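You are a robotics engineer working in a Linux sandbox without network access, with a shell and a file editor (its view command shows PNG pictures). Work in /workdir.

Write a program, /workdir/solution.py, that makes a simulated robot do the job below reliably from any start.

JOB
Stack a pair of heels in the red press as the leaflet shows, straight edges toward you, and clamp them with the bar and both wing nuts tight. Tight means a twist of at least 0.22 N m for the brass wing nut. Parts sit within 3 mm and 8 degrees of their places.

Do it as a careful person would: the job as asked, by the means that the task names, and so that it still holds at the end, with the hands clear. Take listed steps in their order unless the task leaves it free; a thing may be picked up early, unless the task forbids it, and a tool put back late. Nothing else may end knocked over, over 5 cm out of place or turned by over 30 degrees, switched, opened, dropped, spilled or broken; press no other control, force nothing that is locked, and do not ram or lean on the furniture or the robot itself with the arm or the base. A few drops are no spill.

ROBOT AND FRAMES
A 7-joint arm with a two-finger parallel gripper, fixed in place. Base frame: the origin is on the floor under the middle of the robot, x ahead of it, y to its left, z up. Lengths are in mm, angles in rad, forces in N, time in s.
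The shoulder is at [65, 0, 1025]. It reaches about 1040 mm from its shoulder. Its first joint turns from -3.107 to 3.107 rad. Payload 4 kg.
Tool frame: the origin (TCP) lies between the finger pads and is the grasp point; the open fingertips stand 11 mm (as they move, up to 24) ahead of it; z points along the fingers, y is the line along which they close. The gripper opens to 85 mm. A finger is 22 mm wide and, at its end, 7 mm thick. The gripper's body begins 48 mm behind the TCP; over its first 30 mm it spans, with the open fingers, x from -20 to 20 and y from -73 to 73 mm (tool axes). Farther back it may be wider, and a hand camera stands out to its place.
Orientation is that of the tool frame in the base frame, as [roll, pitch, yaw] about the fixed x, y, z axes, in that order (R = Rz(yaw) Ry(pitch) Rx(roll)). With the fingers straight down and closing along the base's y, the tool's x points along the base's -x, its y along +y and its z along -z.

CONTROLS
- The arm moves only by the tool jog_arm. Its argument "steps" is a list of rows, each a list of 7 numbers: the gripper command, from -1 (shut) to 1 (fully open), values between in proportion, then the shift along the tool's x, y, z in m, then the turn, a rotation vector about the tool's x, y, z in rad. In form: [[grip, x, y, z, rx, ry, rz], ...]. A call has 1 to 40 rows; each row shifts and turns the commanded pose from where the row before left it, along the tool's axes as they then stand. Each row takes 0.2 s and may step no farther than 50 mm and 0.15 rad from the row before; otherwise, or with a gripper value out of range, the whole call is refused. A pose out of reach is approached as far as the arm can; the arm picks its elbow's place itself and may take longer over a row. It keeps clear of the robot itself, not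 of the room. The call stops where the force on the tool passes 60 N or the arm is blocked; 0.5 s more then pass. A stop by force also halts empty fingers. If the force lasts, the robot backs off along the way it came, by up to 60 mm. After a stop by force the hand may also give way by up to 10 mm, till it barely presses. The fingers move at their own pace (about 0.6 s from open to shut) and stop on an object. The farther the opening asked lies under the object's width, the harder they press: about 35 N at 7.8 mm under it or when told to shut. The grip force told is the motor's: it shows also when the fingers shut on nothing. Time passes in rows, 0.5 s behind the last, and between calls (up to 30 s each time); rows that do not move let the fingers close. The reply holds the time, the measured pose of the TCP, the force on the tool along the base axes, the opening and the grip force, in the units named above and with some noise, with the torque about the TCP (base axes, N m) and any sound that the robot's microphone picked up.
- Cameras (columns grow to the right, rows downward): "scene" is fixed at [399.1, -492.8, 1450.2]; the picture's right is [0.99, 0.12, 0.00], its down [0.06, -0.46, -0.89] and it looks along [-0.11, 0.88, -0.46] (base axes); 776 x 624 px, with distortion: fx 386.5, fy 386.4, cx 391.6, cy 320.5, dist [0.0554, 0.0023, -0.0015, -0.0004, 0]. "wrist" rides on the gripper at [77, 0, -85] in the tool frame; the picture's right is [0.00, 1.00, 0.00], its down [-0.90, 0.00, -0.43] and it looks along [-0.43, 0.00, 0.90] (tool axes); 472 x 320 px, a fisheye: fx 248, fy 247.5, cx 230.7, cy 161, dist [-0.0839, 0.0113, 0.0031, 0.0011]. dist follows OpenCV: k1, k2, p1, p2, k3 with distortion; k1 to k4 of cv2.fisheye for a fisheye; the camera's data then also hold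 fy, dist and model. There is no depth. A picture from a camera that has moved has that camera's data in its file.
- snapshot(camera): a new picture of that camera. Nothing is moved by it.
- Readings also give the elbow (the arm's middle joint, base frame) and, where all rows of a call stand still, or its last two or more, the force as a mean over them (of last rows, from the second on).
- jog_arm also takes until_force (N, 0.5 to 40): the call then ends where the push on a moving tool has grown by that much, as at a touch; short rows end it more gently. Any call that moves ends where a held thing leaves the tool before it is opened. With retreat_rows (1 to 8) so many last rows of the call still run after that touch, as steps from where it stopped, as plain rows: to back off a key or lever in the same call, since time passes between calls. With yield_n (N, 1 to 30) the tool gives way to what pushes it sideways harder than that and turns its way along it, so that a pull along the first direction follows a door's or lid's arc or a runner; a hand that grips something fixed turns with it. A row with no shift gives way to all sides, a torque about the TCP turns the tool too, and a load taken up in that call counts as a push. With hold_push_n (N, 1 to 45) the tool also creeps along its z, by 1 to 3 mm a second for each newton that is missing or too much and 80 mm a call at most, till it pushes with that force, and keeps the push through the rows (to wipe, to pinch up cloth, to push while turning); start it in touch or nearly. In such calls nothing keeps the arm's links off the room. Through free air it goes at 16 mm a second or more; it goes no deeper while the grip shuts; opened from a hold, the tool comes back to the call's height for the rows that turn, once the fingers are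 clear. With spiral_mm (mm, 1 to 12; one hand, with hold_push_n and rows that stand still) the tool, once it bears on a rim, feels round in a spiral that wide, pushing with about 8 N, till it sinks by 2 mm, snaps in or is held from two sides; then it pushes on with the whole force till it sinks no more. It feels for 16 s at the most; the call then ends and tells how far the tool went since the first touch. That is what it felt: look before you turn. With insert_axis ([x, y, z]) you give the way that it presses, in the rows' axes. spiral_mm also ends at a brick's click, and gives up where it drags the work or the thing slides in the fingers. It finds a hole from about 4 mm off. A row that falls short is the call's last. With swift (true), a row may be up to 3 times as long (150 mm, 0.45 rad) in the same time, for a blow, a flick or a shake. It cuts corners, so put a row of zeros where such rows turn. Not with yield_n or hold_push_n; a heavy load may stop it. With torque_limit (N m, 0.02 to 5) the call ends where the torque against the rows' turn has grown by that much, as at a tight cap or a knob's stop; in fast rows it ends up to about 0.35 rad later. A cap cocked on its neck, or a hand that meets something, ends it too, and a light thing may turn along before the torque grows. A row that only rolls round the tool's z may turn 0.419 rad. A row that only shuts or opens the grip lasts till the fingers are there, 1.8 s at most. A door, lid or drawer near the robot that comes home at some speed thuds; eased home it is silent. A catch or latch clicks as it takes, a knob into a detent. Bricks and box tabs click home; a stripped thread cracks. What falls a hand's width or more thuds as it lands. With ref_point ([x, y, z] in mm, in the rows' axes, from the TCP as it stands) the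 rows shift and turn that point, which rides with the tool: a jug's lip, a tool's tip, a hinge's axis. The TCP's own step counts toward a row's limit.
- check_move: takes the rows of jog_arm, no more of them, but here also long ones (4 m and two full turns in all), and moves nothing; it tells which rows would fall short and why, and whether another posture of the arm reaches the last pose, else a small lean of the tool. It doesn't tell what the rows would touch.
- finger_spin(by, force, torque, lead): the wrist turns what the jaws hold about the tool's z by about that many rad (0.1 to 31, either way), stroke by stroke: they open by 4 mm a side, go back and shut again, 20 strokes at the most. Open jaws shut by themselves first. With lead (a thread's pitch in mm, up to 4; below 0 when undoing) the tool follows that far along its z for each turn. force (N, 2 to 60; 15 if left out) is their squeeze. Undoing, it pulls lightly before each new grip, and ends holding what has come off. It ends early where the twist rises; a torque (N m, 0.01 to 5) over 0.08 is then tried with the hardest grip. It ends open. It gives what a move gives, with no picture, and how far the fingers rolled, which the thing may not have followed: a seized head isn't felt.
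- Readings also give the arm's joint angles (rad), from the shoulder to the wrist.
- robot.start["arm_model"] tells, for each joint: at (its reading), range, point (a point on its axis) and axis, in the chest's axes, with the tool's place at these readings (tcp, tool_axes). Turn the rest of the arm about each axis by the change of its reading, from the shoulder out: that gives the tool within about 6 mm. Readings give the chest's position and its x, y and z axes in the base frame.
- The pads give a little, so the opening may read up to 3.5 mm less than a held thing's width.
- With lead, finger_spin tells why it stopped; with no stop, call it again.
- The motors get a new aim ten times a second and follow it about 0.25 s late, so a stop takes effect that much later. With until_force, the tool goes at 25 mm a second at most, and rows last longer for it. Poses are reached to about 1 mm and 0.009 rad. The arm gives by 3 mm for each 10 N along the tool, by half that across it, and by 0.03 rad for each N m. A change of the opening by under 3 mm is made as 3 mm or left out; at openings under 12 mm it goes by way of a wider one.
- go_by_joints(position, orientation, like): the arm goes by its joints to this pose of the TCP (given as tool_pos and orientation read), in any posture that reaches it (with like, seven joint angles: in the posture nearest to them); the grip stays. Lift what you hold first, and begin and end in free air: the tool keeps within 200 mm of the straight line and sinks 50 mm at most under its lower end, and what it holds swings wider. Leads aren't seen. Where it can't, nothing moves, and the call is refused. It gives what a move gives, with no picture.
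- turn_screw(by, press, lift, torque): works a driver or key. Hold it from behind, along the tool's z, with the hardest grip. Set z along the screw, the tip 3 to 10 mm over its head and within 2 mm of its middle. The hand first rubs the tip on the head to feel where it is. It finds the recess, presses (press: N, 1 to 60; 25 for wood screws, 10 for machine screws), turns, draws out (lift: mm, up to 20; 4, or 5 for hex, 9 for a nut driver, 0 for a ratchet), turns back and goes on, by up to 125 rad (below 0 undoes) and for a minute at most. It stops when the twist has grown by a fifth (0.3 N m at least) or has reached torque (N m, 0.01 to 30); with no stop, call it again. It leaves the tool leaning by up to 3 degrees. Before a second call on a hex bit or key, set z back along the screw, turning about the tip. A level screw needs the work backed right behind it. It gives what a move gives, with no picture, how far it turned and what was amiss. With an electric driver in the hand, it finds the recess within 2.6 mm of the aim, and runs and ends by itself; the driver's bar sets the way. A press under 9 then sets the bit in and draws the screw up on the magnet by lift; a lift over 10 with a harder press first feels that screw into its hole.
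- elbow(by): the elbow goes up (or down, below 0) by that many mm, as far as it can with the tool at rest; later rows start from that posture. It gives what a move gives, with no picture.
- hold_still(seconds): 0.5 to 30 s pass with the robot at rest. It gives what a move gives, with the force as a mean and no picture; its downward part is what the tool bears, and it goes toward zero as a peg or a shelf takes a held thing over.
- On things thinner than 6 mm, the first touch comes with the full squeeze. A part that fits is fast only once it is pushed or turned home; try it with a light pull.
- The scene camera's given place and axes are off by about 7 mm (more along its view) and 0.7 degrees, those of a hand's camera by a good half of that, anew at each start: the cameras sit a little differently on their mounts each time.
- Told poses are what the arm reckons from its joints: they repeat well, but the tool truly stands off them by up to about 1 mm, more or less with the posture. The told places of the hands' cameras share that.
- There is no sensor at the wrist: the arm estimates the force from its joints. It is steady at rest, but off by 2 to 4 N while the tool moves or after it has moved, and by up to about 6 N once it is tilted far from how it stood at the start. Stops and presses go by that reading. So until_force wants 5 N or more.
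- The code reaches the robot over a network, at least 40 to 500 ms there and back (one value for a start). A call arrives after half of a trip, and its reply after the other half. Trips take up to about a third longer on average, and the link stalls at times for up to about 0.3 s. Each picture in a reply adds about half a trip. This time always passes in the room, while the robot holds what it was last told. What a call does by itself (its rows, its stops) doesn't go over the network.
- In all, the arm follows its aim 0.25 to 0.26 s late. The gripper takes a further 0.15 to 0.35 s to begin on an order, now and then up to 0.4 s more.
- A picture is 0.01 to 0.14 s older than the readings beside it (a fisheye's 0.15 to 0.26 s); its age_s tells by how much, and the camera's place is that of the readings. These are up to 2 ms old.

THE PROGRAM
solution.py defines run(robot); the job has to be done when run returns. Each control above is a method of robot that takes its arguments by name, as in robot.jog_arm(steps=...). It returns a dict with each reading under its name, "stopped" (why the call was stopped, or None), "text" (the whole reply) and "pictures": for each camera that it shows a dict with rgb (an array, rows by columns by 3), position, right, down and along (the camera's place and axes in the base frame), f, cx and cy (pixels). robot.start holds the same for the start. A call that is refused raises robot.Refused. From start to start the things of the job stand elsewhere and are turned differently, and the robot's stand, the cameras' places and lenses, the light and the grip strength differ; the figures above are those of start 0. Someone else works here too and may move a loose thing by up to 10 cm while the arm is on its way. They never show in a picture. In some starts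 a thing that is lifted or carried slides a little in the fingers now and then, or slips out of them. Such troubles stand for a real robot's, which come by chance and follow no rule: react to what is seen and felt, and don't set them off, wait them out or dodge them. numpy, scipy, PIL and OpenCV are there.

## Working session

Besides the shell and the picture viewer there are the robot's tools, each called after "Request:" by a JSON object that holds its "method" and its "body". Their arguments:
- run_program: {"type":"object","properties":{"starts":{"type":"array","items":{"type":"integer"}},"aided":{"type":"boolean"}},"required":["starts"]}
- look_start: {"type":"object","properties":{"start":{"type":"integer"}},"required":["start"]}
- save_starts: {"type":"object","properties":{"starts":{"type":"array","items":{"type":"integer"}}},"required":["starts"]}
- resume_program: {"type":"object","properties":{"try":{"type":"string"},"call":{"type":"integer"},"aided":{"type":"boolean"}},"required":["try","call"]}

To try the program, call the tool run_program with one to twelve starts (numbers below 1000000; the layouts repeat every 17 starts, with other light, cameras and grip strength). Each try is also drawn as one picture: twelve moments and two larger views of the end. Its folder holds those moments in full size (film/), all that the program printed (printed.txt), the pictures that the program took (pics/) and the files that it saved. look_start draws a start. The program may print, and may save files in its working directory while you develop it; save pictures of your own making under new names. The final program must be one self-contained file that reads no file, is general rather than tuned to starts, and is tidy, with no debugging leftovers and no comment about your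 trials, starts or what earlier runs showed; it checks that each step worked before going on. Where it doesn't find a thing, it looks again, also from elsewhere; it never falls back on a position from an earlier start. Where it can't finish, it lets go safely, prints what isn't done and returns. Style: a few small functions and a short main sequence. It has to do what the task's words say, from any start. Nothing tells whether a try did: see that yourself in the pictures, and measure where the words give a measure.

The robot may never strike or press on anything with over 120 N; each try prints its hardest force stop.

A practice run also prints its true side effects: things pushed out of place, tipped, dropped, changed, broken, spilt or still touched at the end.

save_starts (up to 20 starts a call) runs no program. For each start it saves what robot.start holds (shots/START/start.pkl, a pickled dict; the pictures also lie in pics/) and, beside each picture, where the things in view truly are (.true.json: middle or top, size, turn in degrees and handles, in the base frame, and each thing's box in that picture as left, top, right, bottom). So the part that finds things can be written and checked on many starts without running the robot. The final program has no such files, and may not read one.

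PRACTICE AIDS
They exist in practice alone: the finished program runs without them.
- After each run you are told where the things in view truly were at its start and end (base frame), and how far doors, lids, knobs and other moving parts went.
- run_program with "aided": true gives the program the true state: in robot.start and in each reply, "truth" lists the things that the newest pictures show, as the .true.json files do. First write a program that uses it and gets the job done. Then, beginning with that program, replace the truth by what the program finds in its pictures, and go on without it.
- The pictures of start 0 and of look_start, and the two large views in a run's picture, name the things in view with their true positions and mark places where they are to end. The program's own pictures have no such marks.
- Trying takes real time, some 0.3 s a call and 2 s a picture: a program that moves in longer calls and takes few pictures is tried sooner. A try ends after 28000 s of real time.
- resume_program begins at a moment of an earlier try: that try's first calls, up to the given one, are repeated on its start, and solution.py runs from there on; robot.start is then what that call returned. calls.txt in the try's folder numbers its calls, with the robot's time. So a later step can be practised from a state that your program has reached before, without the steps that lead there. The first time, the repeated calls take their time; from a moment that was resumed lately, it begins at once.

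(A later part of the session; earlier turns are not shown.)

Request:
{"method": "run_program", "body": {"starts": [0,1,2,3,5,7,8,9,11,13,15,16]}}

```text
start 0: the program ran to its end; ended at 42 s after 27 calls; force stops 0; side effects: none; picture: runs/008_start0/film.png
truly, at the start (base frame, mm): cream heel lift middle [359.0, 610.0, 744.0], turned 32.0 degrees; cream heel lift middle [689.0, 320.0, 744.0], turned -67.0 degrees; orange heel lift middle [581.0, 270.0, 744.0], turned 87.0 degrees; orange heel lift middle [206.0, 557.0, 744.0], turned -143.0 degrees; brown heel lift middle [290.0, 518.0, 744.0], turned 142.0 degrees; brown heel lift middle [491.0, 234.0, 744.0], turned -126.0 degrees; black top piece middle [554.0, 471.0, 744.0], turned 30.0 degrees; black top piece middle [165.0, 683.0, 744.0], turned 61.0 degrees; press bar middle [222.0, 402.0, 746.0], turned 135.0 degrees; brass wing nut middle [218.0, 740.0, 748.0], turned 147.0 degrees; brass wing nut middle [345.0, 302.0, 748.0], turned 51.0 degrees; red lasting pin middle [32.0, 736.0, 764.0], turned -45.0 degrees; red lasting pin middle [9.0, 759.0, 764.0], turned -45.0 degrees; red lasting pin middle [56.0, 761.0, 764.0], turned -45.0 degrees; red lasting pin middle [-14.0, 781.0, 764.0], turned -45.0 degrees; red lasting pin middle [34.0, 783.0, 764.0], turned -45.0 degrees
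truly, at the end (base frame, mm): cream heel lift middle [359.0, 610.0, 744.0], turned 32.0 degrees; cream heel lift middle [689.0, 320.0, 744.0], turned -67.0 degrees; orange heel lift middle [581.0, 270.0, 744.0], turned 87.0 degrees; orange heel lift middle [206.0, 557.0, 744.0], turned -143.0 degrees; brown heel lift middle [290.0, 518.0, 744.0], turned 142.0 degrees; brown heel lift middle [491.0, 234.0, 744.0], turned -126.0 degrees; black top piece middle [554.0, 471.0, 744.0], turned 30.0 degrees; black top piece middle [165.0, 683.0, 744.0], turned 61.0 degrees; press bar middle [222.0, 402.0, 746.0], turned 135.0 degrees; brass wing nut middle [218.0, 740.0, 748.0], turned 147.0 degrees; brass wing nut middle [345.0, 302.0, 748.0], turned 51.0 degrees
[438.11 445.75 755.83   0.     0.   -45.08] [0.738, 0.375, -0.182, 1.4, 0.084, 1.175, -0.068] 6.0
[433.08 440.47 751.26   0.     0.   -46.75] [-1.13  4.67  3.81 -0.08 -0.37  1.68] [ 0.1  -0.94 -1.2 ] [0.637, 0.75, -0.431, 1.316, 0.319, 1.147, -0.234] 32.4
0 [0.979, 0.374, -0.468, 1.614, 0.34, 1.052, -0.806]
0 [0.984, 0.813, -0.396, 0.846, 0.387, 1.356, -0.543]
0 [0.37, 0.717, -0.466, 1.051, 0.307, 1.236, -0.024]
0 [0.059, 0.258, -0.55, 1.777, 0.127, 0.944, 0.103]

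start 1: the program ran to its end; ended at 44 s after 27 calls; force stops 0; side effects: none; picture: runs/008_start1/film.png
truly, at the start (base frame, mm): cream heel lift middle [280.0, 457.0, 744.0], turned 15.0 degrees; cream heel lift middle [501.0, 158.0, 744.0], turned -153.0 degrees; orange heel lift middle [359.0, 328.0, 744.0], turned 46.0 degrees; orange heel lift middle [193.0, 548.0, 744.0], turned 84.0 degrees; brown heel lift middle [185.0, 397.0, 744.0], turned -105.0 degrees; brown heel lift middle [733.0, 232.0, 744.0], turned 29.0 degrees; black top piece middle [641.0, 289.0, 744.0], turned 154.0 degrees; black top piece middle [538.0, 415.0, 744.0], turned -8.0 degrees; press bar middle [299.0, 262.0, 746.0], turned -48.0 degrees; brass wing nut middle [368.0, 534.0, 748.0], turned -127.0 degrees; brass wing nut middle [541.0, 261.0, 748.0], turned 142.0 degrees
truly, at the end (base frame, mm): cream heel lift middle [280.0, 457.0, 744.0], turned 15.0 degrees; cream heel lift middle [501.0, 158.0, 744.0], turned -153.0 degrees; orange heel lift middle [359.0, 328.0, 744.0], turned 46.0 degrees; orange heel lift middle [193.0, 548.0, 744.0], turned 84.0 degrees; brown heel lift middle [185.0, 397.0, 744.0], turned -105.0 degrees; brown heel lift middle [733.0, 232.0, 744.0], turned 29.0 degrees; black top piece middle [641.0, 289.0, 744.0], turned 154.0 degrees; black top piece middle [538.0, 415.0, 744.0], turned -8.0 degrees; press bar middle [299.0, 262.0, 746.0], turned -48.0 degrees; brass wing nut middle [368.0, 534.0, 748.0], turned -127.0 degrees; brass wing nut middle [541.0, 261.0, 748.0], turned 142.0 degrees
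[438.6  371.87 766.28   0.     0.   -44.97] [0.579, 0.255, -0.223, 1.573, 0.07, 1.122, -0.058] 9.1
[433.69 370.34 752.01   0.     0.   -44.03] [-2.72 -0.07 13.76 -0.12  0.27 -1.  ] [ 0.97  0.39 -1.55] [0.475, 0.635, -0.494, 1.517, 0.325, 1.068, -0.271] 34.9
0 [0.717, 0.211, -0.63, 1.841, 0.278, 0.97, -0.665]
0 [0.81, 0.648, -0.524, 1.19, 0.415, 1.21, -0.531]
0 [0.188, 0.668, -0.576, 1.169, 0.332, 1.197, 0.082]
0 [-0.278, 0.246, -0.719, 1.817, 0.11, 0.949, 0.333]

start 2: the program ran to its end; ended at 52 s after 27 calls; force stops 0; side effects: none; picture: runs/008_start2/film.png
truly, at the start (base frame, mm): cream heel lift middle [374.0, 636.0, 744.0], turned 67.0 degrees; cream heel lift middle [420.0, 204.0, 744.0], turned -8.0 degrees; orange heel lift middle [640.0, 387.0, 744.0], turned -90.0 degrees; orange heel lift middle [214.0, 627.0, 744.0], turned 142.0 degrees; brown heel lift middle [279.0, 683.0, 744.0], turned -48.0 degrees; brown heel lift middle [509.0, 282.0, 744.0], turned 117.0 degrees; black top piece middle [567.0, 446.0, 744.0], turned -11.0 degrees; black top piece middle [106.0, 730.0, 744.0], turned 124.0 degrees; press bar middle [186.0, 514.0, 746.0], turned -43.0 degrees; brass wing nut middle [459.0, 398.0, 748.0], turned -62.0 degrees; brass wing nut middle [362.0, 337.0, 748.0], turned -80.0 degrees
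truly, at the end (base frame, mm): cream heel lift middle [374.0, 636.0, 744.0], turned 67.0 degrees; cream heel lift middle [420.0, 204.0, 744.0], turned -8.0 degrees; orange heel lift middle [640.0, 387.0, 744.0], turned -90.0 degrees; orange heel lift middle [214.0, 627.0, 744.0], turned 142.0 degrees; brown heel lift middle [279.0, 683.0, 744.0], turned -48.0 degrees; brown heel lift middle [509.0, 282.0, 744.0], turned 117.0 degrees; black top piece middle [567.0, 446.0, 744.0], turned -11.0 degrees; black top piece middle [106.0, 730.0, 744.0], turned 124.0 degrees; press bar middle [186.0, 514.0, 746.0], turned -43.0 degrees; brass wing nut middle [459.0, 398.0, 748.0], turned -62.0 degrees; brass wing nut middle [362.0, 337.0, 748.0], turned -80.0 degrees
[355.65 515.58 749.1    0.     0.   -45.29] [0.988, 0.419, -0.035, 1.326, 0.009, 1.197, -0.003] 9.0
[362.5  510.94 751.8    0.     0.   -46.23] [ 5.53 -0.31 -4.03 -0.2   0.08  0.99] [ 0.9   0.07 -1.1 ] [0.881, 0.759, -0.316, 1.286, 0.237, 1.131, -0.168] 39.9
0 [1.332, 0.469, -0.239, 1.424, 0.272, 1.127, -0.881]
0 [1.223, 0.932, -0.202, 0.559, 0.264, 1.496, -0.571]
0 [0.614, 0.667, -0.29, 1.096, 0.197, 1.204, -0.117]
0 [0.469, 0.204, -0.346, 1.819, 0.091, 0.932, -0.089]

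start 3: the program ran to its end; ended at 55 s after 27 calls; force stops 0; side effects: none; picture: runs/008_start3/film.png
truly, at the start (base frame, mm): cream heel lift middle [216.0, 422.0, 744.0], turned 83.0 degrees; cream heel lift middle [547.0, 67.0, 744.0], turned -151.0 degrees; orange heel lift middle [668.0, 231.0, 744.0], turned -127.0 degrees; orange heel lift middle [306.0, 607.0, 744.0], turned -37.0 degrees; brown heel lift middle [140.0, 366.0, 744.0], turned 117.0 degrees; brown heel lift middle [505.0, 188.0, 744.0], turned -130.0 degrees; black top piece middle [574.0, 294.0, 744.0], turned -82.0 degrees; black top piece middle [152.0, 503.0, 744.0], turned -95.0 degrees; press bar middle [333.0, 240.0, 746.0], turned 157.0 degrees; brass wing nut middle [282.0, 492.0, 748.0], turned 149.0 degrees; brass wing nut middle [601.0, 145.0, 748.0], turned 36.0 degrees; red lasting pin middle [-4.0, 630.0, 764.0], turned -45.0 degrees; red lasting pin middle [21.0, 655.0, 764.0], turned -45.0 degrees; red lasting pin middle [-26.0, 653.0, 764.0], turned -45.0 degrees; red lasting pin middle [-2.0, 677.0, 764.0], turned -45.0 degrees
truly, at the end (base frame, mm): cream heel lift middle [216.0, 422.0, 744.0], turned 83.0 degrees; cream heel lift middle [547.0, 67.0, 744.0], turned -151.0 degrees; orange heel lift middle [668.0, 231.0, 744.0], turned -127.0 degrees; orange heel lift middle [306.0, 607.0, 744.0], turned -37.0 degrees; brown heel lift middle [140.0, 366.0, 744.0], turned 117.0 degrees; brown heel lift middle [505.0, 188.0, 744.0], turned -130.0 degrees; black top piece middle [574.0, 294.0, 744.0], turned -82.0 degrees; black top piece middle [152.0, 503.0, 744.0], turned -95.0 degrees; press bar middle [333.0, 240.0, 746.0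], turned 157.0 degrees; brass wing nut middle [282.0, 492.0, 748.0], turned 149.0 degrees; brass wing nut middle [601.0, 145.0, 748.0], turned 36.0 degrees
[397.86 340.46 755.23   0.     0.   -44.61] [0.475, 0.126, -0.255, 1.73, 0.044, 1.096, -0.044] 8.1
[398.11 333.93 751.9    0.     0.   -43.71] [ 1.38 -1.8   1.84 -0.94  0.68 -0.71] [ 0.2  -0.11 -0.8 ] [0.337, 0.604, -0.693, 1.705, 0.442, 1.002, -0.401] 40.0
0 [0.51, 0.119, -0.869, 1.953, 0.239, 0.962, -0.684]
0 [0.679, 0.576, -0.74, 1.393, 0.515, 1.166, -0.668]
0 [0.012, 0.611, -0.785, 1.358, 0.428, 1.152, 0.007]
0 [-0.648, 0.185, -1.011, 1.92, 0.086, 0.946, 0.421]

start 5: the program ran to its end; ended at 51 s after 27 calls; force stops 0; side effects: none; picture: runs/008_start5/film.png
truly, at the start (base frame, mm): cream heel lift middle [166.0, 583.0, 744.0], turned 99.0 degrees; cream heel lift middle [610.0, 354.0, 744.0], turned 126.0 degrees; orange heel lift middle [344.0, 233.0, 744.0], turned -98.0 degrees; orange heel lift middle [82.0, 701.0, 744.0], turned -179.0 degrees; brown heel lift middle [25.0, 545.0, 744.0], turned -143.0 degrees; brown heel lift middle [420.0, 295.0, 744.0], turned 64.0 degrees; black top piece middle [471.0, 212.0, 744.0], turned -51.0 degrees; black top piece middle [213.0, 755.0, 744.0], turned -119.0 degrees; press bar middle [186.0, 383.0, 746.0], turned 146.0 degrees; brass wing nut middle [459.0, 409.0, 748.0], turned -108.0 degrees; brass wing nut middle [272.0, 617.0, 748.0], turned 146.0 degrees; red lasting pin middle [-110.0, 736.0, 764.0], turned -45.0 degrees; red lasting pin middle [-85.0, 761.0, 764.0], turned -45.0 degrees; red lasting pin middle [-132.0, 759.0, 764.0], turned -45.0 degrees; red lasting pin middle [-107.0, 783.0, 764.0], turned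 -45.0 degrees
truly, at the end (base frame, mm): cream heel lift middle [166.0, 583.0, 744.0], turned 99.0 degrees; cream heel lift middle [610.0, 354.0, 744.0], turned 126.0 degrees; orange heel lift middle [344.0, 233.0, 744.0], turned -98.0 degrees; orange heel lift middle [82.0, 701.0, 744.0], turned -179.0 degrees; brown heel lift middle [25.0, 545.0, 744.0], turned -143.0 degrees; brown heel lift middle [420.0, 295.0, 744.0], turned 64.0 degrees; black top piece middle [471.0, 212.0, 744.0], turned -51.0 degrees; black top piece middle [213.0, 755.0, 744.0], turned -119.0 degrees; press bar middle [186.0, 383.0, 746.0], turned 146.0 degrees; brass wing nut middle [459.0, 409.0, 748.0], turned -108.0 degrees; brass wing nut middle [272.0, 617.0, 748.0], turned 146.0 degrees
[292.62 438.03 750.58   0.     0.   -45.07] [0.815, 0.195, -0.326, 1.656, 0.082, 1.105, -0.075] 7.1
[291.85 440.07 753.18   0.     0.   -45.31] [-0.25 -0.66 -3.71 -0.   -0.28  0.18] [ 1.1  0.1 -1.3] [0.672, 0.627, -0.644, 1.66, 0.431, 1.0, -0.382] 38.6
0 [1.171, 0.353, -0.639, 1.672, 0.424, 1.101, -1.164]
0 [1.105, 0.698, -0.546, 1.1, 0.492, 1.29, -0.838]
0 [0.349, 0.487, -0.63, 1.484, 0.342, 1.066, -0.248]
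0 [0.019, -0.033, -0.688, 2.059, -0.045, 0.902, 0.098]

start 7: the program ran to its end; ended at 43 s after 27 calls; force stops 0; side effects: none; picture: runs/008_start7/film.png
truly, at the start (base frame, mm): cream heel lift middle [332.0, 704.0, 744.0], turned 66.0 degrees; cream heel lift middle [485.0, 154.0, 744.0], turned 65.0 degrees; orange heel lift middle [414.0, 232.0, 744.0], turned 31.0 degrees; orange heel lift middle [287.0, 594.0, 744.0], turned -28.0 degrees; brown heel lift middle [184.0, 697.0, 744.0], turned -39.0 degrees; brown heel lift middle [529.0, 337.0, 744.0], turned 122.0 degrees; black top piece middle [571.0, 242.0, 744.0], turned -164.0 degrees; black top piece middle [495.0, 524.0, 744.0], turned 177.0 degrees; press bar middle [272.0, 406.0, 746.0], turned -27.0 degrees; brass wing nut middle [389.0, 645.0, 748.0], turned 118.0 degrees; brass wing nut middle [539.0, 437.0, 748.0], turned -35.0 degrees; red lasting pin middle [-4.0, 771.0, 764.0], turned -45.0 degrees
truly, at the end (base frame, mm): cream heel lift middle [332.0, 704.0, 744.0], turned 66.0 degrees; cream heel lift middle [485.0, 154.0, 744.0], turned 65.0 degrees; orange heel lift middle [414.0, 232.0, 744.0], turned 31.0 degrees; orange heel lift middle [287.0, 594.0, 744.0], turned -28.0 degrees; brown heel lift middle [184.0, 697.0, 744.0], turned -39.0 degrees; brown heel lift middle [529.0, 337.0, 744.0], turned 122.0 degrees; black top piece middle [571.0, 242.0, 744.0], turned -164.0 degrees; black top piece middle [495.0, 524.0, 744.0], turned 177.0 degrees; press bar middle [272.0, 406.0, 746.0], turned -27.0 degrees; brass wing nut middle [389.0, 645.0, 748.0], turned 118.0 degrees; brass wing nut middle [539.0, 437.0, 748.0], turned -35.0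 degrees
[395.84 475.46 751.3    0.     0.   -45.41] [0.826, 0.405, -0.164, 1.356, 0.084, 1.187, -0.061] 6.9
[397.64 477.13 753.23   0.     0.   -46.33] [ 1.23  0.19 -3.64  0.41 -0.37  0.97] [-0.17 -1.21 -1.15] [0.719, 0.752, -0.44, 1.333, 0.332, 1.127, -0.246] 32.7
0 [1.129, 0.429, -0.408, 1.52, 0.344, 1.096, -0.871]
0 [1.091, 0.866, -0.375, 0.726, 0.4, 1.417, -0.585]
0 [0.475, 0.689, -0.426, 1.077, 0.293, 1.223, -0.098]
0 [0.19, 0.229, -0.543, 1.801, 0.141, 0.937, -0.021]

start 8: the program ran to its end; ended at 50 s after 27 calls; force stops 0; side effects: none; picture: runs/008_start8/film.png
truly, at the start (base frame, mm): cream heel lift middle [571.0, 147.0, 744.0], turned -26.0 degrees; cream heel lift middle [411.0, -111.0, 744.0], turned -177.0 degrees; orange heel lift middle [310.0, -70.0, 744.0], turned 32.0 degrees; orange heel lift middle [576.0, 265.0, 744.0], turned 96.0 degrees; brown heel lift middle [369.0, 82.0, 744.0], turned -62.0 degrees; brown heel lift middle [443.0, -198.0, 744.0], turned -160.0 degrees; black top piece middle [523.0, -106.0, 744.0], turned -112.0 degrees; black top piece middle [442.0, 326.0, 744.0], turned 88.0 degrees; press bar middle [287.0, 267.0, 746.0], turned -90.0 degrees; brass wing nut middle [325.0, -1.0, 748.0], turned -169.0 degrees; brass wing nut middle [392.0, 174.0, 748.0], turned 48.0 degrees; red lasting pin middle [393.0, 598.0, 764.0], turned -90.0 degrees; red lasting pin middle [428.0, 598.0, 764.0], turned -90.0 degrees; red lasting pin middle [393.0, 630.0, 764.0], turned -90.0 degrees; red lasting pin middle [428.0, 630.0, 764.0], turned -90.0 degrees; red lasting pin middle [393.0, 662.0, 764.0], turned -90.0 degrees
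truly, at the end (base frame, mm): cream heel lift middle [571.0, 147.0, 744.0], turned -26.0 degrees; cream heel lift middle [411.0, -111.0, 744.0], turned -177.0 degrees; orange heel lift middle [310.0, -70.0, 744.0], turned 32.0 degrees; orange heel lift middle [576.0, 265.0, 744.0], turned 96.0 degrees; brown heel lift middle [369.0, 82.0, 744.0], turned -62.0 degrees; brown heel lift middle [443.0, -198.0, 744.0], turned -160.0 degrees; black top piece middle [523.0, -106.0, 744.0], turned -112.0 degrees; black top piece middle [442.0, 326.0, 744.0], turned 88.0 degrees; press bar middle [287.0, 267.0, 746.0], turned -90.0 degrees; brass wing nut middle [325.0, -1.0, 748.0], turned -169.0 degrees; brass wing nut middle [392.0, 174.0, 748.0], turned 48.0 degrees
[469.17 105.41 754.65   0.     0.   -89.75] [-0.178, 0.0, -0.389, 1.862, -0.002, 1.08, 0.009] 7.8
[468.81 104.27 752.13   0.     0.   -90.58] [ 2.98  2.18  2.48  0.33 -0.46  0.75] [ 0.3  -0.62 -1.5 ] [-0.553, 0.831, -1.36, 1.888, 0.887, 1.206, -0.871] 40.2
0 [-0.096, 0.426, -1.382, 1.871, 0.661, 1.203, -1.518]
0 [-0.042, 0.733, -1.192, 1.414, 0.862, 1.365, -1.18]
0 [-0.988, 0.714, -1.473, 1.677, 0.833, 1.258, -0.614]
0 [-1.7, 0.641, -2.122, 2.183, 0.684, 1.208, -0.698]

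start 9: the program ran to its end; ended at 43 s after 27 calls; force stops 0; side effects: none; picture: runs/008_start9/film.png
truly, at the start (base frame, mm): cream heel lift middle [378.0, 639.0, 744.0], turned 73.0 degrees; cream heel lift middle [524.0, 199.0, 744.0], turned -110.0 degrees; orange heel lift middle [467.0, 283.0, 744.0], turned 177.0 degrees; orange heel lift middle [256.0, 767.0, 744.0], turned 109.0 degrees; brown heel lift middle [201.0, 589.0, 744.0], turned -55.0 degrees; brown heel lift middle [620.0, 365.0, 744.0], turned 165.0 degrees; black top piece middle [584.0, 454.0, 744.0], turned 45.0 degrees; black top piece middle [188.0, 448.0, 744.0], turned -41.0 degrees; press bar middle [342.0, 410.0, 746.0], turned 143.0 degrees; brass wing nut middle [302.0, 587.0, 748.0], turned 6.0 degrees; brass wing nut middle [453.0, 521.0, 748.0], turned 105.0 degrees
truly, at the end (base frame, mm): cream heel lift middle [378.0, 639.0, 744.0], turned 73.0 degrees; cream heel lift middle [524.0, 199.0, 744.0], turned -110.0 degrees; orange heel lift middle [467.0, 283.0, 744.0], turned 177.0 degrees; orange heel lift middle [256.0, 767.0, 744.0], turned 109.0 degrees; brown heel lift middle [201.0, 589.0, 744.0], turned -55.0 degrees; brown heel lift middle [620.0, 365.0, 744.0], turned 165.0 degrees; black top piece middle [584.0, 454.0, 744.0], turned 45.0 degrees; black top piece middle [188.0, 448.0, 744.0], turned -41.0 degrees; press bar middle [342.0, 410.0, 746.0], turned 143.0 degrees; brass wing nut middle [302.0, 587.0, 748.0], turned 6.0 degrees; brass wing nut middle [453.0, 521.0, 748.0], turned 105.0 degrees
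[398.73 472.78 745.88   0.     0.   -44.96] [0.74, 0.316, -0.278, 1.494, 0.105, 1.145, -0.084] 8.9
[397.7  475.62 753.79   0.     0.   -44.98] [-3.46  1.21 -8.53  0.11  0.25  0.05] [ 0.7   0.02 -1.3 ] [0.667, 0.777, -0.527, 1.339, 0.4, 1.133, -0.3] 34.2
0 [1.051, 0.426, -0.513, 1.541, 0.382, 1.1, -0.881]
0 [1.066, 0.862, -0.436, 0.744, 0.433, 1.421, -0.581]
0 [0.431, 0.716, -0.522, 1.058, 0.353, 1.246, -0.105]
0 [0.094, 0.26, -0.649, 1.784, 0.175, 0.955, -0.017]

start 11: the program ran to its end; ended at 42 s after 27 calls; force stops 0; side effects: none; picture: runs/008_start11/film.png
truly, at the start (base frame, mm): cream heel lift middle [254.0, 713.0, 744.0], turned -106.0 degrees; cream heel lift middle [446.0, 181.0, 744.0], turned 146.0 degrees; orange heel lift middle [516.0, 307.0, 744.0], turned 53.0 degrees; orange heel lift middle [69.0, 602.0, 744.0], turned 3.0 degrees; brown heel lift middle [149.0, 487.0, 744.0], turned 48.0 degrees; brown heel lift middle [554.0, 213.0, 744.0], turned 55.0 degrees; black top piece middle [512.0, 456.0, 744.0], turned 54.0 degrees; black top piece middle [102.0, 757.0, 744.0], turned -36.0 degrees; press bar middle [310.0, 312.0, 746.0], turned 126.0 degrees; brass wing nut middle [226.0, 612.0, 748.0], turned -172.0 degrees; brass wing nut middle [357.0, 547.0, 748.0], turned -3.0 degrees
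truly, at the end (base frame, mm): cream heel lift middle [254.0, 713.0, 744.0], turned -106.0 degrees; cream heel lift middle [446.0, 181.0, 744.0], turned 146.0 degrees; orange heel lift middle [516.0, 307.0, 744.0], turned 53.0 degrees; orange heel lift middle [69.0, 602.0, 744.0], turned 3.0 degrees; brown heel lift middle [149.0, 487.0, 744.0], turned 48.0 degrees; brown heel lift middle [554.0, 213.0, 744.0], turned 55.0 degrees; black top piece middle [512.0, 456.0, 744.0], turned 54.0 degrees; black top piece middle [102.0, 757.0, 744.0], turned -36.0 degrees; press bar middle [310.0, 312.0, 746.0], turned 126.0 degrees; brass wing nut middle [226.0, 612.0, 748.0], turned -172.0 degrees; brass wing nut middle [357.0, 547.0, 748.0], turned -3.0 degrees
[368.77 438.95 756.75   0.     0.   -45.46] [0.801, 0.293, -0.281, 1.527, 0.101, 1.136, -0.089] 8.9
[362.91 440.64 754.04   0.     0.   -47.2 ] [-1.91 -0.27  1.17 -0.29 -0.96  1.57] [ 1.    0.02 -1.1 ] [0.644, 0.668, -0.527, 1.504, 0.365, 1.068, -0.305] 33.5
0 [1.084, 0.363, -0.536, 1.63, 0.375, 1.087, -1.0]
0 [1.045, 0.747, -0.454, 0.977, 0.433, 1.319, -0.703]
0 [0.36, 0.579, -0.529, 1.3, 0.316, 1.136, -0.154]
0 [0.021, 0.11, -0.646, 1.937, 0.061, 0.913, 0.049]

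start 13: the program ran to its end; ended at 49 s after 27 calls; force stops 0; side effects: none; picture: runs/008_start13/film.png
truly, at the start (base frame, mm): cream heel lift middle [539.0, 312.0, 744.0], turned 146.0 degrees; cream heel lift middle [441.0, -83.0, 744.0], turned 6.0 degrees; orange heel lift middle [618.0, -227.0, 744.0], turned 153.0 degrees; orange heel lift middle [369.0, 143.0, 744.0], turned 151.0 degrees; brown heel lift middle [347.0, 297.0, 744.0], turned 163.0 degrees; brown heel lift middle [636.0, 78.0, 744.0], turned -13.0 degrees; black top piece middle [580.0, -93.0, 744.0], turned 125.0 degrees; black top piece middle [437.0, 268.0, 744.0], turned 109.0 degrees; press bar middle [337.0, -107.0, 746.0], turned -87.0 degrees; brass wing nut middle [592.0, 179.0, 748.0], turned -79.0 degrees; brass wing nut middle [418.0, 28.0, 748.0], turned -87.0 degrees; heel leaflet middle [791.0, 63.0, 873.0], turned -92.0 degrees
truly, at the end (base frame, mm): cream heel lift middle [539.0, 312.0, 744.0], turned 146.0 degrees; cream heel lift middle [441.0, -83.0, 744.0], turned 6.0 degrees; orange heel lift middle [618.0, -227.0, 744.0], turned 153.0 degrees; orange heel lift middle [369.0, 143.0, 744.0], turned 151.0 degrees; brown heel lift middle [347.0, 297.0, 744.0], turned 163.0 degrees; brown heel lift middle [636.0, 78.0, 744.0], turned -13.0 degrees; black top piece middle [580.0, -93.0, 744.0], turned 125.0 degrees; black top piece middle [437.0, 268.0, 744.0], turned 109.0 degrees; press bar middle [337.0, -107.0, 746.0], turned -87.0 degrees; brass wing nut middle [592.0, 179.0, 748.0], turned -79.0 degrees; brass wing nut middle [418.0, 28.0, 748.0], turned -87.0 degrees
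[525.12  57.51 755.6    0.     0.   -89.94] [-0.176, 0.159, -0.391, 1.7, 0.077, 1.094, -0.07] 8.8
[518.58  55.11 752.51   0.     0.   -90.58] [ 1.15  1.98  3.16 -0.45 -0.26  0.56] [ 0.57  0.7  -0.95] [-0.333, 0.576, -0.681, 1.747, 0.431, 0.972, -0.396] 37.0
0 [0.03, 0.194, -0.799, 1.881, 0.344, 1.014, -0.986]
0 [0.063, 0.583, -0.668, 1.351, 0.511, 1.187, -0.791]
0 [-0.712, 0.51, -0.764, 1.497, 0.389, 1.082, -0.115]
0 [-1.25, -0.023, -0.833, 2.046, -0.112, 0.925, 0.464]

start 15: the program ran to its end; ended at 50 s after 27 calls; force stops 0; side effects: none; picture: runs/008_start15/film.png
truly, at the start (base frame, mm): cream heel lift middle [324.0, 635.0, 744.0], turned -155.0 degrees; cream heel lift middle [463.0, 201.0, 744.0], turned -143.0 degrees; orange heel lift middle [510.0, 314.0, 744.0], turned -103.0 degrees; orange heel lift middle [230.0, 593.0, 744.0], turned -31.0 degrees; brown heel lift middle [273.0, 717.0, 744.0], turned 96.0 degrees; brown heel lift middle [524.0, 469.0, 744.0], turned -29.0 degrees; black top piece middle [613.0, 369.0, 744.0], turned 174.0 degrees; black top piece middle [361.0, 788.0, 744.0], turned -144.0 degrees; press bar middle [311.0, 351.0, 746.0], turned -28.0 degrees; brass wing nut middle [294.0, 490.0, 748.0], turned 144.0 degrees; brass wing nut middle [567.0, 255.0, 748.0], turned 88.0 degrees; red lasting pin middle [-4.0, 771.0, 764.0], turned -45.0 degrees; red lasting pin middle [-26.0, 794.0, 764.0], turned -45.0 degrees; red lasting pin middle [21.0, 796.0, 764.0], turned -45.0 degrees; red lasting pin middle [-2.0, 819.0, 764.0], turned -45.0 degrees; red lasting pin middle [-49.0, 817.0, 764.0], turned -45.0 degrees
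truly, at the end (base frame, mm): cream heel lift middle [324.0, 635.0, 744.0], turned -155.0 degrees; cream heel lift middle [463.0, 201.0, 744.0], turned -143.0 degrees; orange heel lift middle [510.0, 314.0, 744.0], turned -103.0 degrees; orange heel lift middle [230.0, 593.0, 744.0], turned -31.0 degrees; brown heel lift middle [273.0, 717.0, 744.0], turned 96.0 degrees; brown heel lift middle [524.0, 469.0, 744.0], turned -29.0 degrees; black top piece middle [613.0, 369.0, 744.0], turned 174.0 degrees; black top piece middle [361.0, 788.0, 744.0], turned -144.0 degrees; press bar middle [311.0, 351.0, 746.0], turned -28.0 degrees; brass wing nut middle [294.0, 490.0, 748.0], turned 144.0 degrees; brass wing nut middle [567.0, 255.0, 748.0], turned 88.0 degrees; heel leaflet middle [597.0, 631.0, 873.0], turned -42.0 degrees
[397.85 474.21 751.23   0.     0.   -44.77] [0.801, 0.368, -0.211, 1.414, 0.084, 1.166, -0.063] 6.6
[398.46 476.01 752.55   0.     0.   -44.98] [ 0.8  -0.08 -2.67  0.22 -0.22  0.11] [ 0.1  1.2 -1.6] [0.702, 0.759, -0.468, 1.328, 0.349, 1.136, -0.26] 37.0
0 [1.084, 0.415, -0.454, 1.545, 0.342, 1.086, -0.848]
0 [1.07, 0.857, -0.415, 0.75, 0.412, 1.41, -0.574]
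0 [0.452, 0.714, -0.483, 1.054, 0.332, 1.243, -0.094]
0 [0.157, 0.257, -0.572, 1.778, 0.15, 0.953, 0.009]

start 16: the program ran to its end; ended at 47 s after 27 calls; force stops 0; side effects: none; picture: runs/008_start16/film.png
truly, at the start (base frame, mm): cream heel lift middle [410.0, 523.0, 744.0], turned 111.0 degrees; cream heel lift middle [481.0, 115.0, 744.0], turned -108.0 degrees; orange heel lift middle [576.0, 368.0, 744.0], turned 142.0 degrees; orange heel lift middle [239.0, 637.0, 744.0], turned -41.0 degrees; brown heel lift middle [136.0, 533.0, 744.0], turned -59.0 degrees; brown heel lift middle [691.0, 318.0, 744.0], turned 157.0 degrees; black top piece middle [572.0, 187.0, 744.0], turned 174.0 degrees; black top piece middle [217.0, 477.0, 744.0], turned 13.0 degrees; press bar middle [325.0, 298.0, 746.0], turned 104.0 degrees; brass wing nut middle [502.0, 301.0, 748.0], turned 11.0 degrees; brass wing nut middle [292.0, 538.0, 748.0], turned 100.0 degrees; heel leaflet middle [552.0, 618.0, 873.0], turned -45.0 degrees
truly, at the end (base frame, mm): cream heel lift middle [410.0, 523.0, 744.0], turned 111.0 degrees; cream heel lift middle [481.0, 115.0, 744.0], turned -108.0 degrees; orange heel lift middle [576.0, 368.0, 744.0], turned 142.0 degrees; orange heel lift middle [239.0, 637.0, 744.0], turned -41.0 degrees; brown heel lift middle [136.0, 533.0, 744.0], turned -59.0 degrees; brown heel lift middle [691.0, 318.0, 744.0], turned 157.0 degrees; black top piece middle [572.0, 187.0, 744.0], turned 174.0 degrees; black top piece middle [217.0, 477.0, 744.0], turned 13.0 degrees; press bar middle [325.0, 298.0, 746.0], turned 104.0 degrees; brass wing nut middle [502.0, 301.0, 748.0], turned 11.0 degrees; brass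 wing nut middle [292.0, 538.0, 748.0], turned 100.0 degrees
[397.74 401.47 755.55   0.     0.   -44.97] [0.681, 0.195, -0.229, 1.648, 0.054, 1.098, -0.049] 8.2
[397.93 405.63 752.36   0.     0.   -44.94] [-2.06 -3.33  1.81  0.07 -0.08 -0.05] [ 0.6  -0.92 -1.1 ] [0.538, 0.651, -0.548, 1.552, 0.375, 1.044, -0.316] 36.7
0 [0.887, 0.274, -0.606, 1.765, 0.335, 1.011, -0.834]
0 [0.908, 0.693, -0.536, 1.112, 0.45, 1.253, -0.625]
0 [0.248, 0.634, -0.595, 1.236, 0.346, 1.168, -0.03]
0 [-0.168, 0.183, -0.705, 1.88, 0.077, 0.927, 0.232]
```

```bash
cd /workdir/dev && ls -la . src && cat mk.sh dbg.py lib.py && cat src/a_geom.py src/b_view.py
```

```text
.:
total 8100
drwxr-xr-x 3 agent agent    4096 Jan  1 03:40 .
drwxr-xr-x 8 agent agent    4096 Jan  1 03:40 ..
-rw-r--r-- 1 agent agent    3217 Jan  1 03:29 ba.py
-rw-r--r-- 1 agent agent    2940 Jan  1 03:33 base.py
-rw-r--r-- 1 agent agent     729 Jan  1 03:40 dbg.py
-rw-r--r-- 1 agent agent    1076 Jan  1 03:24 e1.py
-rw-r--r-- 1 agent agent    1998 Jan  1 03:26 e2.py
-rw-r--r-- 1 agent agent    1165 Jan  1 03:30 e3.py
-rw-r--r-- 1 agent agent    1149 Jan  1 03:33 e4.py
-rw-r--r-- 1 agent agent    1439 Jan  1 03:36 e5.py
-rw-r--r-- 1 agent agent     572 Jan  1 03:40 e6.py
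-rw-r--r-- 1 agent agent     998 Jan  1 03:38 fitlib.py
-rw-r--r-- 1 agent agent    1475 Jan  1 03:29 g1.py
-rw-r--r-- 1 agent agent    2392 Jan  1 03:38 g2.py
-rw-r--r-- 1 agent agent    1600 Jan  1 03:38 g3.py
-rw-r--r-- 1 agent agent     679 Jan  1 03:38 lib.py
-rwxr-xr-x 1 agent agent     100 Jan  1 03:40 mk.sh
drwxr-xr-x 2 agent agent    4096 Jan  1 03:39 src
-rw-r--r-- 1 agent agent     306 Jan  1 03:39 t1.py
-rw-r--r-- 1 agent agent 8204520 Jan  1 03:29 views14.pkl
-rw-r--r-- 1 agent agent    1352 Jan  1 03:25 vis.py
-rw-r--r-- 1 agent agent     256 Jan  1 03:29 x14.npy

src:
total 40
drwxr-xr-x 2 agent agent 4096 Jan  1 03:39 .
drwxr-xr-x 3 agent agent 4096 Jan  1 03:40 ..
-rw-r--r-- 1 agent agent 1434 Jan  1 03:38 a_geom.py
-rw-r--r-- 1 agent agent 6412 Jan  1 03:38 b_view.py
-rw-r--r-- 1 agent agent 1727 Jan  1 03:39 c_model.py
-rw-r--r-- 1 agent agent 4509 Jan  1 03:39 d_hand.py
-rw-r--r-- 1 agent agent 4264 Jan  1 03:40 e_press.py
#!/bin/sh
cd /workdir/dev; cat src/*.py "$@" > ../solution.py; python3 -m py_compile ../solution.py

# ---- development only
import pickle
np.set_printoptions(precision=2,suppress=True,linewidth=170)
def six(T): return np.r_[T[:3,3],np.degrees(Rotation.from_matrix(T[:3,:3]).as_euler('xyz'))]
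def rep(n,h):
    r=h.reply; print(n,r['t'],six(h.pose),'F',r['wrist_force'],r['torque'],'gap',r['finger_gap'],r['finger_force'],(r['stopped'] or '')[:70],[l for l in r['text'].split('\n') if 'ound' in l and 'stopped' not in l])
_look=Hand.look; _n=[0]
def _lk(self):
    import sys
    v=_look(self); _n[0]+=1; who=sys._getframe(1).f_code.co_name
    pickle.dump(dict(pic=v.lens,offset=self.offset,mount=self.mount,pose=self.pose,gap=self.gap,t=self.reply['t'],who=who),open(f'v{_n[0]:03d}_{who}.pkl','wb'))
    return v
Hand.look=_lk
import glob, pickle, os, sys
_d=os.path.dirname(os.path.abspath(__file__))
for _f in sorted(glob.glob(_d+'/src/*.py')): exec(compile(open(_f).read(),_f,'exec'))
from vis import load, save, grid
np.set_printoptions(precision=2,suppress=True,linewidth=170)
def six(T): return np.r_[T[:3,3],np.degrees(Rotation.from_matrix(T[:3,:3]).as_euler('xyz'))]
def overlay(view,items,s=3,box=None):
    im=cv2.resize(view.lens['rgb'],None,fx=s,fy=s,interpolation=cv2.INTER_CUBIC)
    for e,T,col in items:
        for u,v in e.seen(view,T)[1]: cv2.circle(im,(int((u+.5)*s*16-8),int((v+.5)*s*16-8)),14,col,-1,cv2.LINE_AA,4)
    if box: im=im[box[1]*s:box[3]*s,box[0]*s:box[2]*s]
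    return im
"""Stack a pair of heels in the red press and clamp them with the bar and the two wing nuts.

Lengths are in mm and angles in rad. A pose is a 4 x 4 matrix, in the base frame unless named
otherwise. The press frame lies on the plate, x along the pins and y away from the robot.
"""
from dataclasses import dataclass
from itertools import product

import cv2
import numpy as np
from scipy import ndimage
from scipy.optimize import least_squares
from scipy.spatial.transform import Rotation

PI = np.pi
inv = np.linalg.inv


class Trouble(Exception):
    """A step did not work out."""


# ---------------------------------------------------------------- poses

def pose(x=0.0, y=0.0, z=0.0, rx=0.0, ry=0.0, rz=0.0):
    T = np.eye(4)
    T[:3, :3] = Rotation.from_euler("xyz", [rx, ry, rz]).as_matrix()
    T[:3, 3] = x, y, z
    return T


def carry(T, points):
    return np.asarray(points, float) @ T[:3, :3].T + T[:3, 3]


def raised(T, by):
    return pose(z=by) @ T


def wrap(angle):
    return (angle + PI) % (2 * PI) - PI


def heading(T):
    """The turn about the vertical, read from the y axis."""
    return np.arctan2(-T[0, 1], T[1, 1])


def apart(A, B):
    """The horizontal distance of two poses."""
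    return np.hypot(*(A - B)[:2, 3])


def downward(yaw=0.0, lean=0.0):
    """Fingers down and closing along y, the camera toward -x; a lean above 0 lifts the camera."""
    return pose(rz=yaw) @ pose(ry=PI + lean)


# ---------------------------------------------------------------- pictures

class View:
    """A picture with its camera. `mount` corrects the told pose of the camera."""

    def __init__(self, picture, offset=0.0, mount=np.eye(4)):
        self.lens = picture
        self.rgb = ndimage.gaussian_filter(picture["rgb"].astype(np.float32), (0.5, 0.5, 0))
        self.told = np.eye(4)
        axes = np.transpose([picture["right"], picture["down"], picture["along"]])
        self.told[:3, :3] = Rotation.from_matrix(axes).as_matrix()
        self.told[:3, 3] = np.asarray(picture["position"]) - offset
        self.pose = self.told @ mount

    def project(self, points):
        lens, k = self.lens, self.lens["dist"]
        x, y, z = np.moveaxis(carry(inv(self.pose), points), -1, 0)
        if lens["model"] == "fisheye":
            radius = np.hypot(x, y) + 1e-9
            angle = np.minimum(np.arctan2(radius, z), 1.5)
            scale = angle * np.polyval([*k[3::-1], 1], angle ** 2) / radius
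        else:
            z = np.maximum(z, 1e-3)
            scale = np.polyval([k[1], k[0], 1], np.minimum((x * x + y * y) / z ** 2, 4)) / z
        return np.stack([lens["f"] * x * scale + lens["cx"], lens["fy"] * y * scale + lens["cy"]], -1)

    def sample(self, pixels):
        at = [pixels[..., 1], pixels[..., 0]]
        return np.stack([ndimage.map_coordinates(self.rgb[..., c], at, order=1, mode="nearest")
                         for c in range(3)], -1)

    def shows(self, pixels, past_fingers=False):
        """Which pixels lie in the picture and, if asked, clear of the open fingers."""
        rows, columns = self.rgb.shape[:2]
        u, v = pixels[..., 0], pixels[..., 1]
        good = (u > 2) & (u < columns - 3) & (v > 2) & (v < rows - 3)
        if self.lens["model"] == "fisheye":
            good &= np.hypot(u - self.lens["cx"], v - self.lens["cy"]) < 0.93 * self.lens["f"]
            if past_fingers:
                good &= (v < 0.58 * rows) | ((abs(u - self.lens["cx"]) < 0.12 * columns) & (v < 0.88 * rows))
        return good

    def flatten(self, frame, half, step):
        """The picture laid onto the xy plane of a frame, the part that it covers, and the cells' places."""
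        x, y = np.meshgrid(*(np.arange(-h, h + step / 2, step) for h in half))
        points = carry(frame, np.dstack([x, y, 0 * x]))
        pixels = self.project(points)
        return self.sample(pixels), self.shows(pixels, past_fingers=True), points


@dataclass
class Edges:
    """Points on a thing's edges with their outward normals, in the thing's frame.

    `step` is the change of colour on crossing outward (zero: any). `depth` is the height of the
    wall under the point, whose foot makes the outline wherever that wall faces the camera.
    """
    points: np.ndarray
    normals: np.ndarray
    step: np.ndarray
    depth: np.ndarray

    def __add__(self, other):
        return Edges(*(np.concatenate(pair) for pair in zip(vars(self).values(), vars(other).values())))

    def where(self, keep):
        return Edges(*(values[keep] for values in vars(self).values()))

    def seen(self, view, T):
        """The outline's points in the thing's frame, their pixels and their normals in the picture."""
        eye = (inv(T) @ view.pose)[:3, 3]
        facing = np.sum((eye - self.points) * self.normals, 1) > 0
        points = self.points - np.outer(facing * self.depth, [0, 0, 1])
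        pixels = view.project(carry(T, points))
        along = view.project(carry(T, points + 0.2 * np.cross([0, 0, 1], self.normals))) - pixels
        across = along[:, ::-1] * [-1, 1]
        return points, pixels, across / np.linalg.norm(across, axis=1, keepdims=True)


def rim(corners, z=0.0, step=(0, 0, 0), depth=0.0, spacing=3.0):
    """The edges of a polygon whose corners run counter-clockwise."""
    points, normals = [], []
    for a, b in zip(corners, np.roll(corners, -1, 0)):
        side = np.subtract(b, a)
        count = max(1, round(np.hypot(*side) / spacing))
        points += [[*(a + side * (i + 0.5) / count), z] for i in range(count)]
        normals += [np.array([side[1], -side[0], 0]) / np.hypot(*side)] * count
    return Edges(np.array(points), np.array(normals), np.tile(step, (len(points), 1)).astype(float),
                 np.full(len(points), float(depth)))


def contrast(change, step):
    """How well changes of colour match the steps that are expected."""
    return np.where(step.any(-1), np.sum(change * step, -1), np.linalg.norm(change, axis=-1) / 1.7)


def match(view, edges, T, reach):
    """Look up to `reach` pixels across each edge: the points, the pixels found and the normals."""
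    points, pixels, normals = edges.seen(view, T)
    offsets = np.arange(-reach - 0.75, reach + 0.8, 0.25)
    colours = view.sample(pixels[:, None] + offsets[:, None] * normals[:, None])
    strength = contrast(colours[:, 4:] - colours[:, :-4], edges.step[:, None])
    strength, offsets = ndimage.gaussian_filter1d(strength, 1.5, axis=1), offsets[2:-2]
    peak = (strength[:, 1:-1] >= strength[:, :-2]) & (strength[:, 1:-1] > strength[:, 2:])
    merit = peak * strength[:, 1:-1] * np.exp(-0.5 * (offsets[1:-1] / reach) ** 2)
    best = merit.argmax(1) + 1
    before, top, after = (strength[np.arange(len(best)), best + i] for i in (-1, 0, 1))
    shift = offsets[best] + 0.125 * (before - after) / np.minimum(before - 2 * top + after, -1e-6)
    good = (merit.max(1) > 1.5) & view.shows(pixels)
    return points[good], (pixels + shift[:, None] * normals)[good], normals[good]


def misfit(view, T, points, pixels, normals):
    return np.sum((view.project(carry(T, points)) - pixels) * normals, 1)


def refine(view, edges, T, slack, reaches=(4, 2, 1.5)):
    """Fit a pose to a picture; `slack` is how far each of its six numbers may be off.

    Returns the pose and the share of the edges in view that agree with it.
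    """
    slack, scaled = np.asarray(slack, float), np.zeros(6)
    for reach in reaches:
        found = match(view, edges, T @ pose(*scaled * slack), reach)
        scaled = least_squares(lambda s: np.r_[misfit(view, T @ pose(*s * slack), *found), 0.4 * s],
                               scaled, loss="cauchy", f_scale=0.2 * reach).x
    T = T @ pose(*scaled * slack)
    in_view = view.shows(edges.seen(view, T)[1]).sum()
    return T, np.sum(abs(misfit(view, T, *found)) < 0.7) / max(in_view, len(edges.points) / 2)
```

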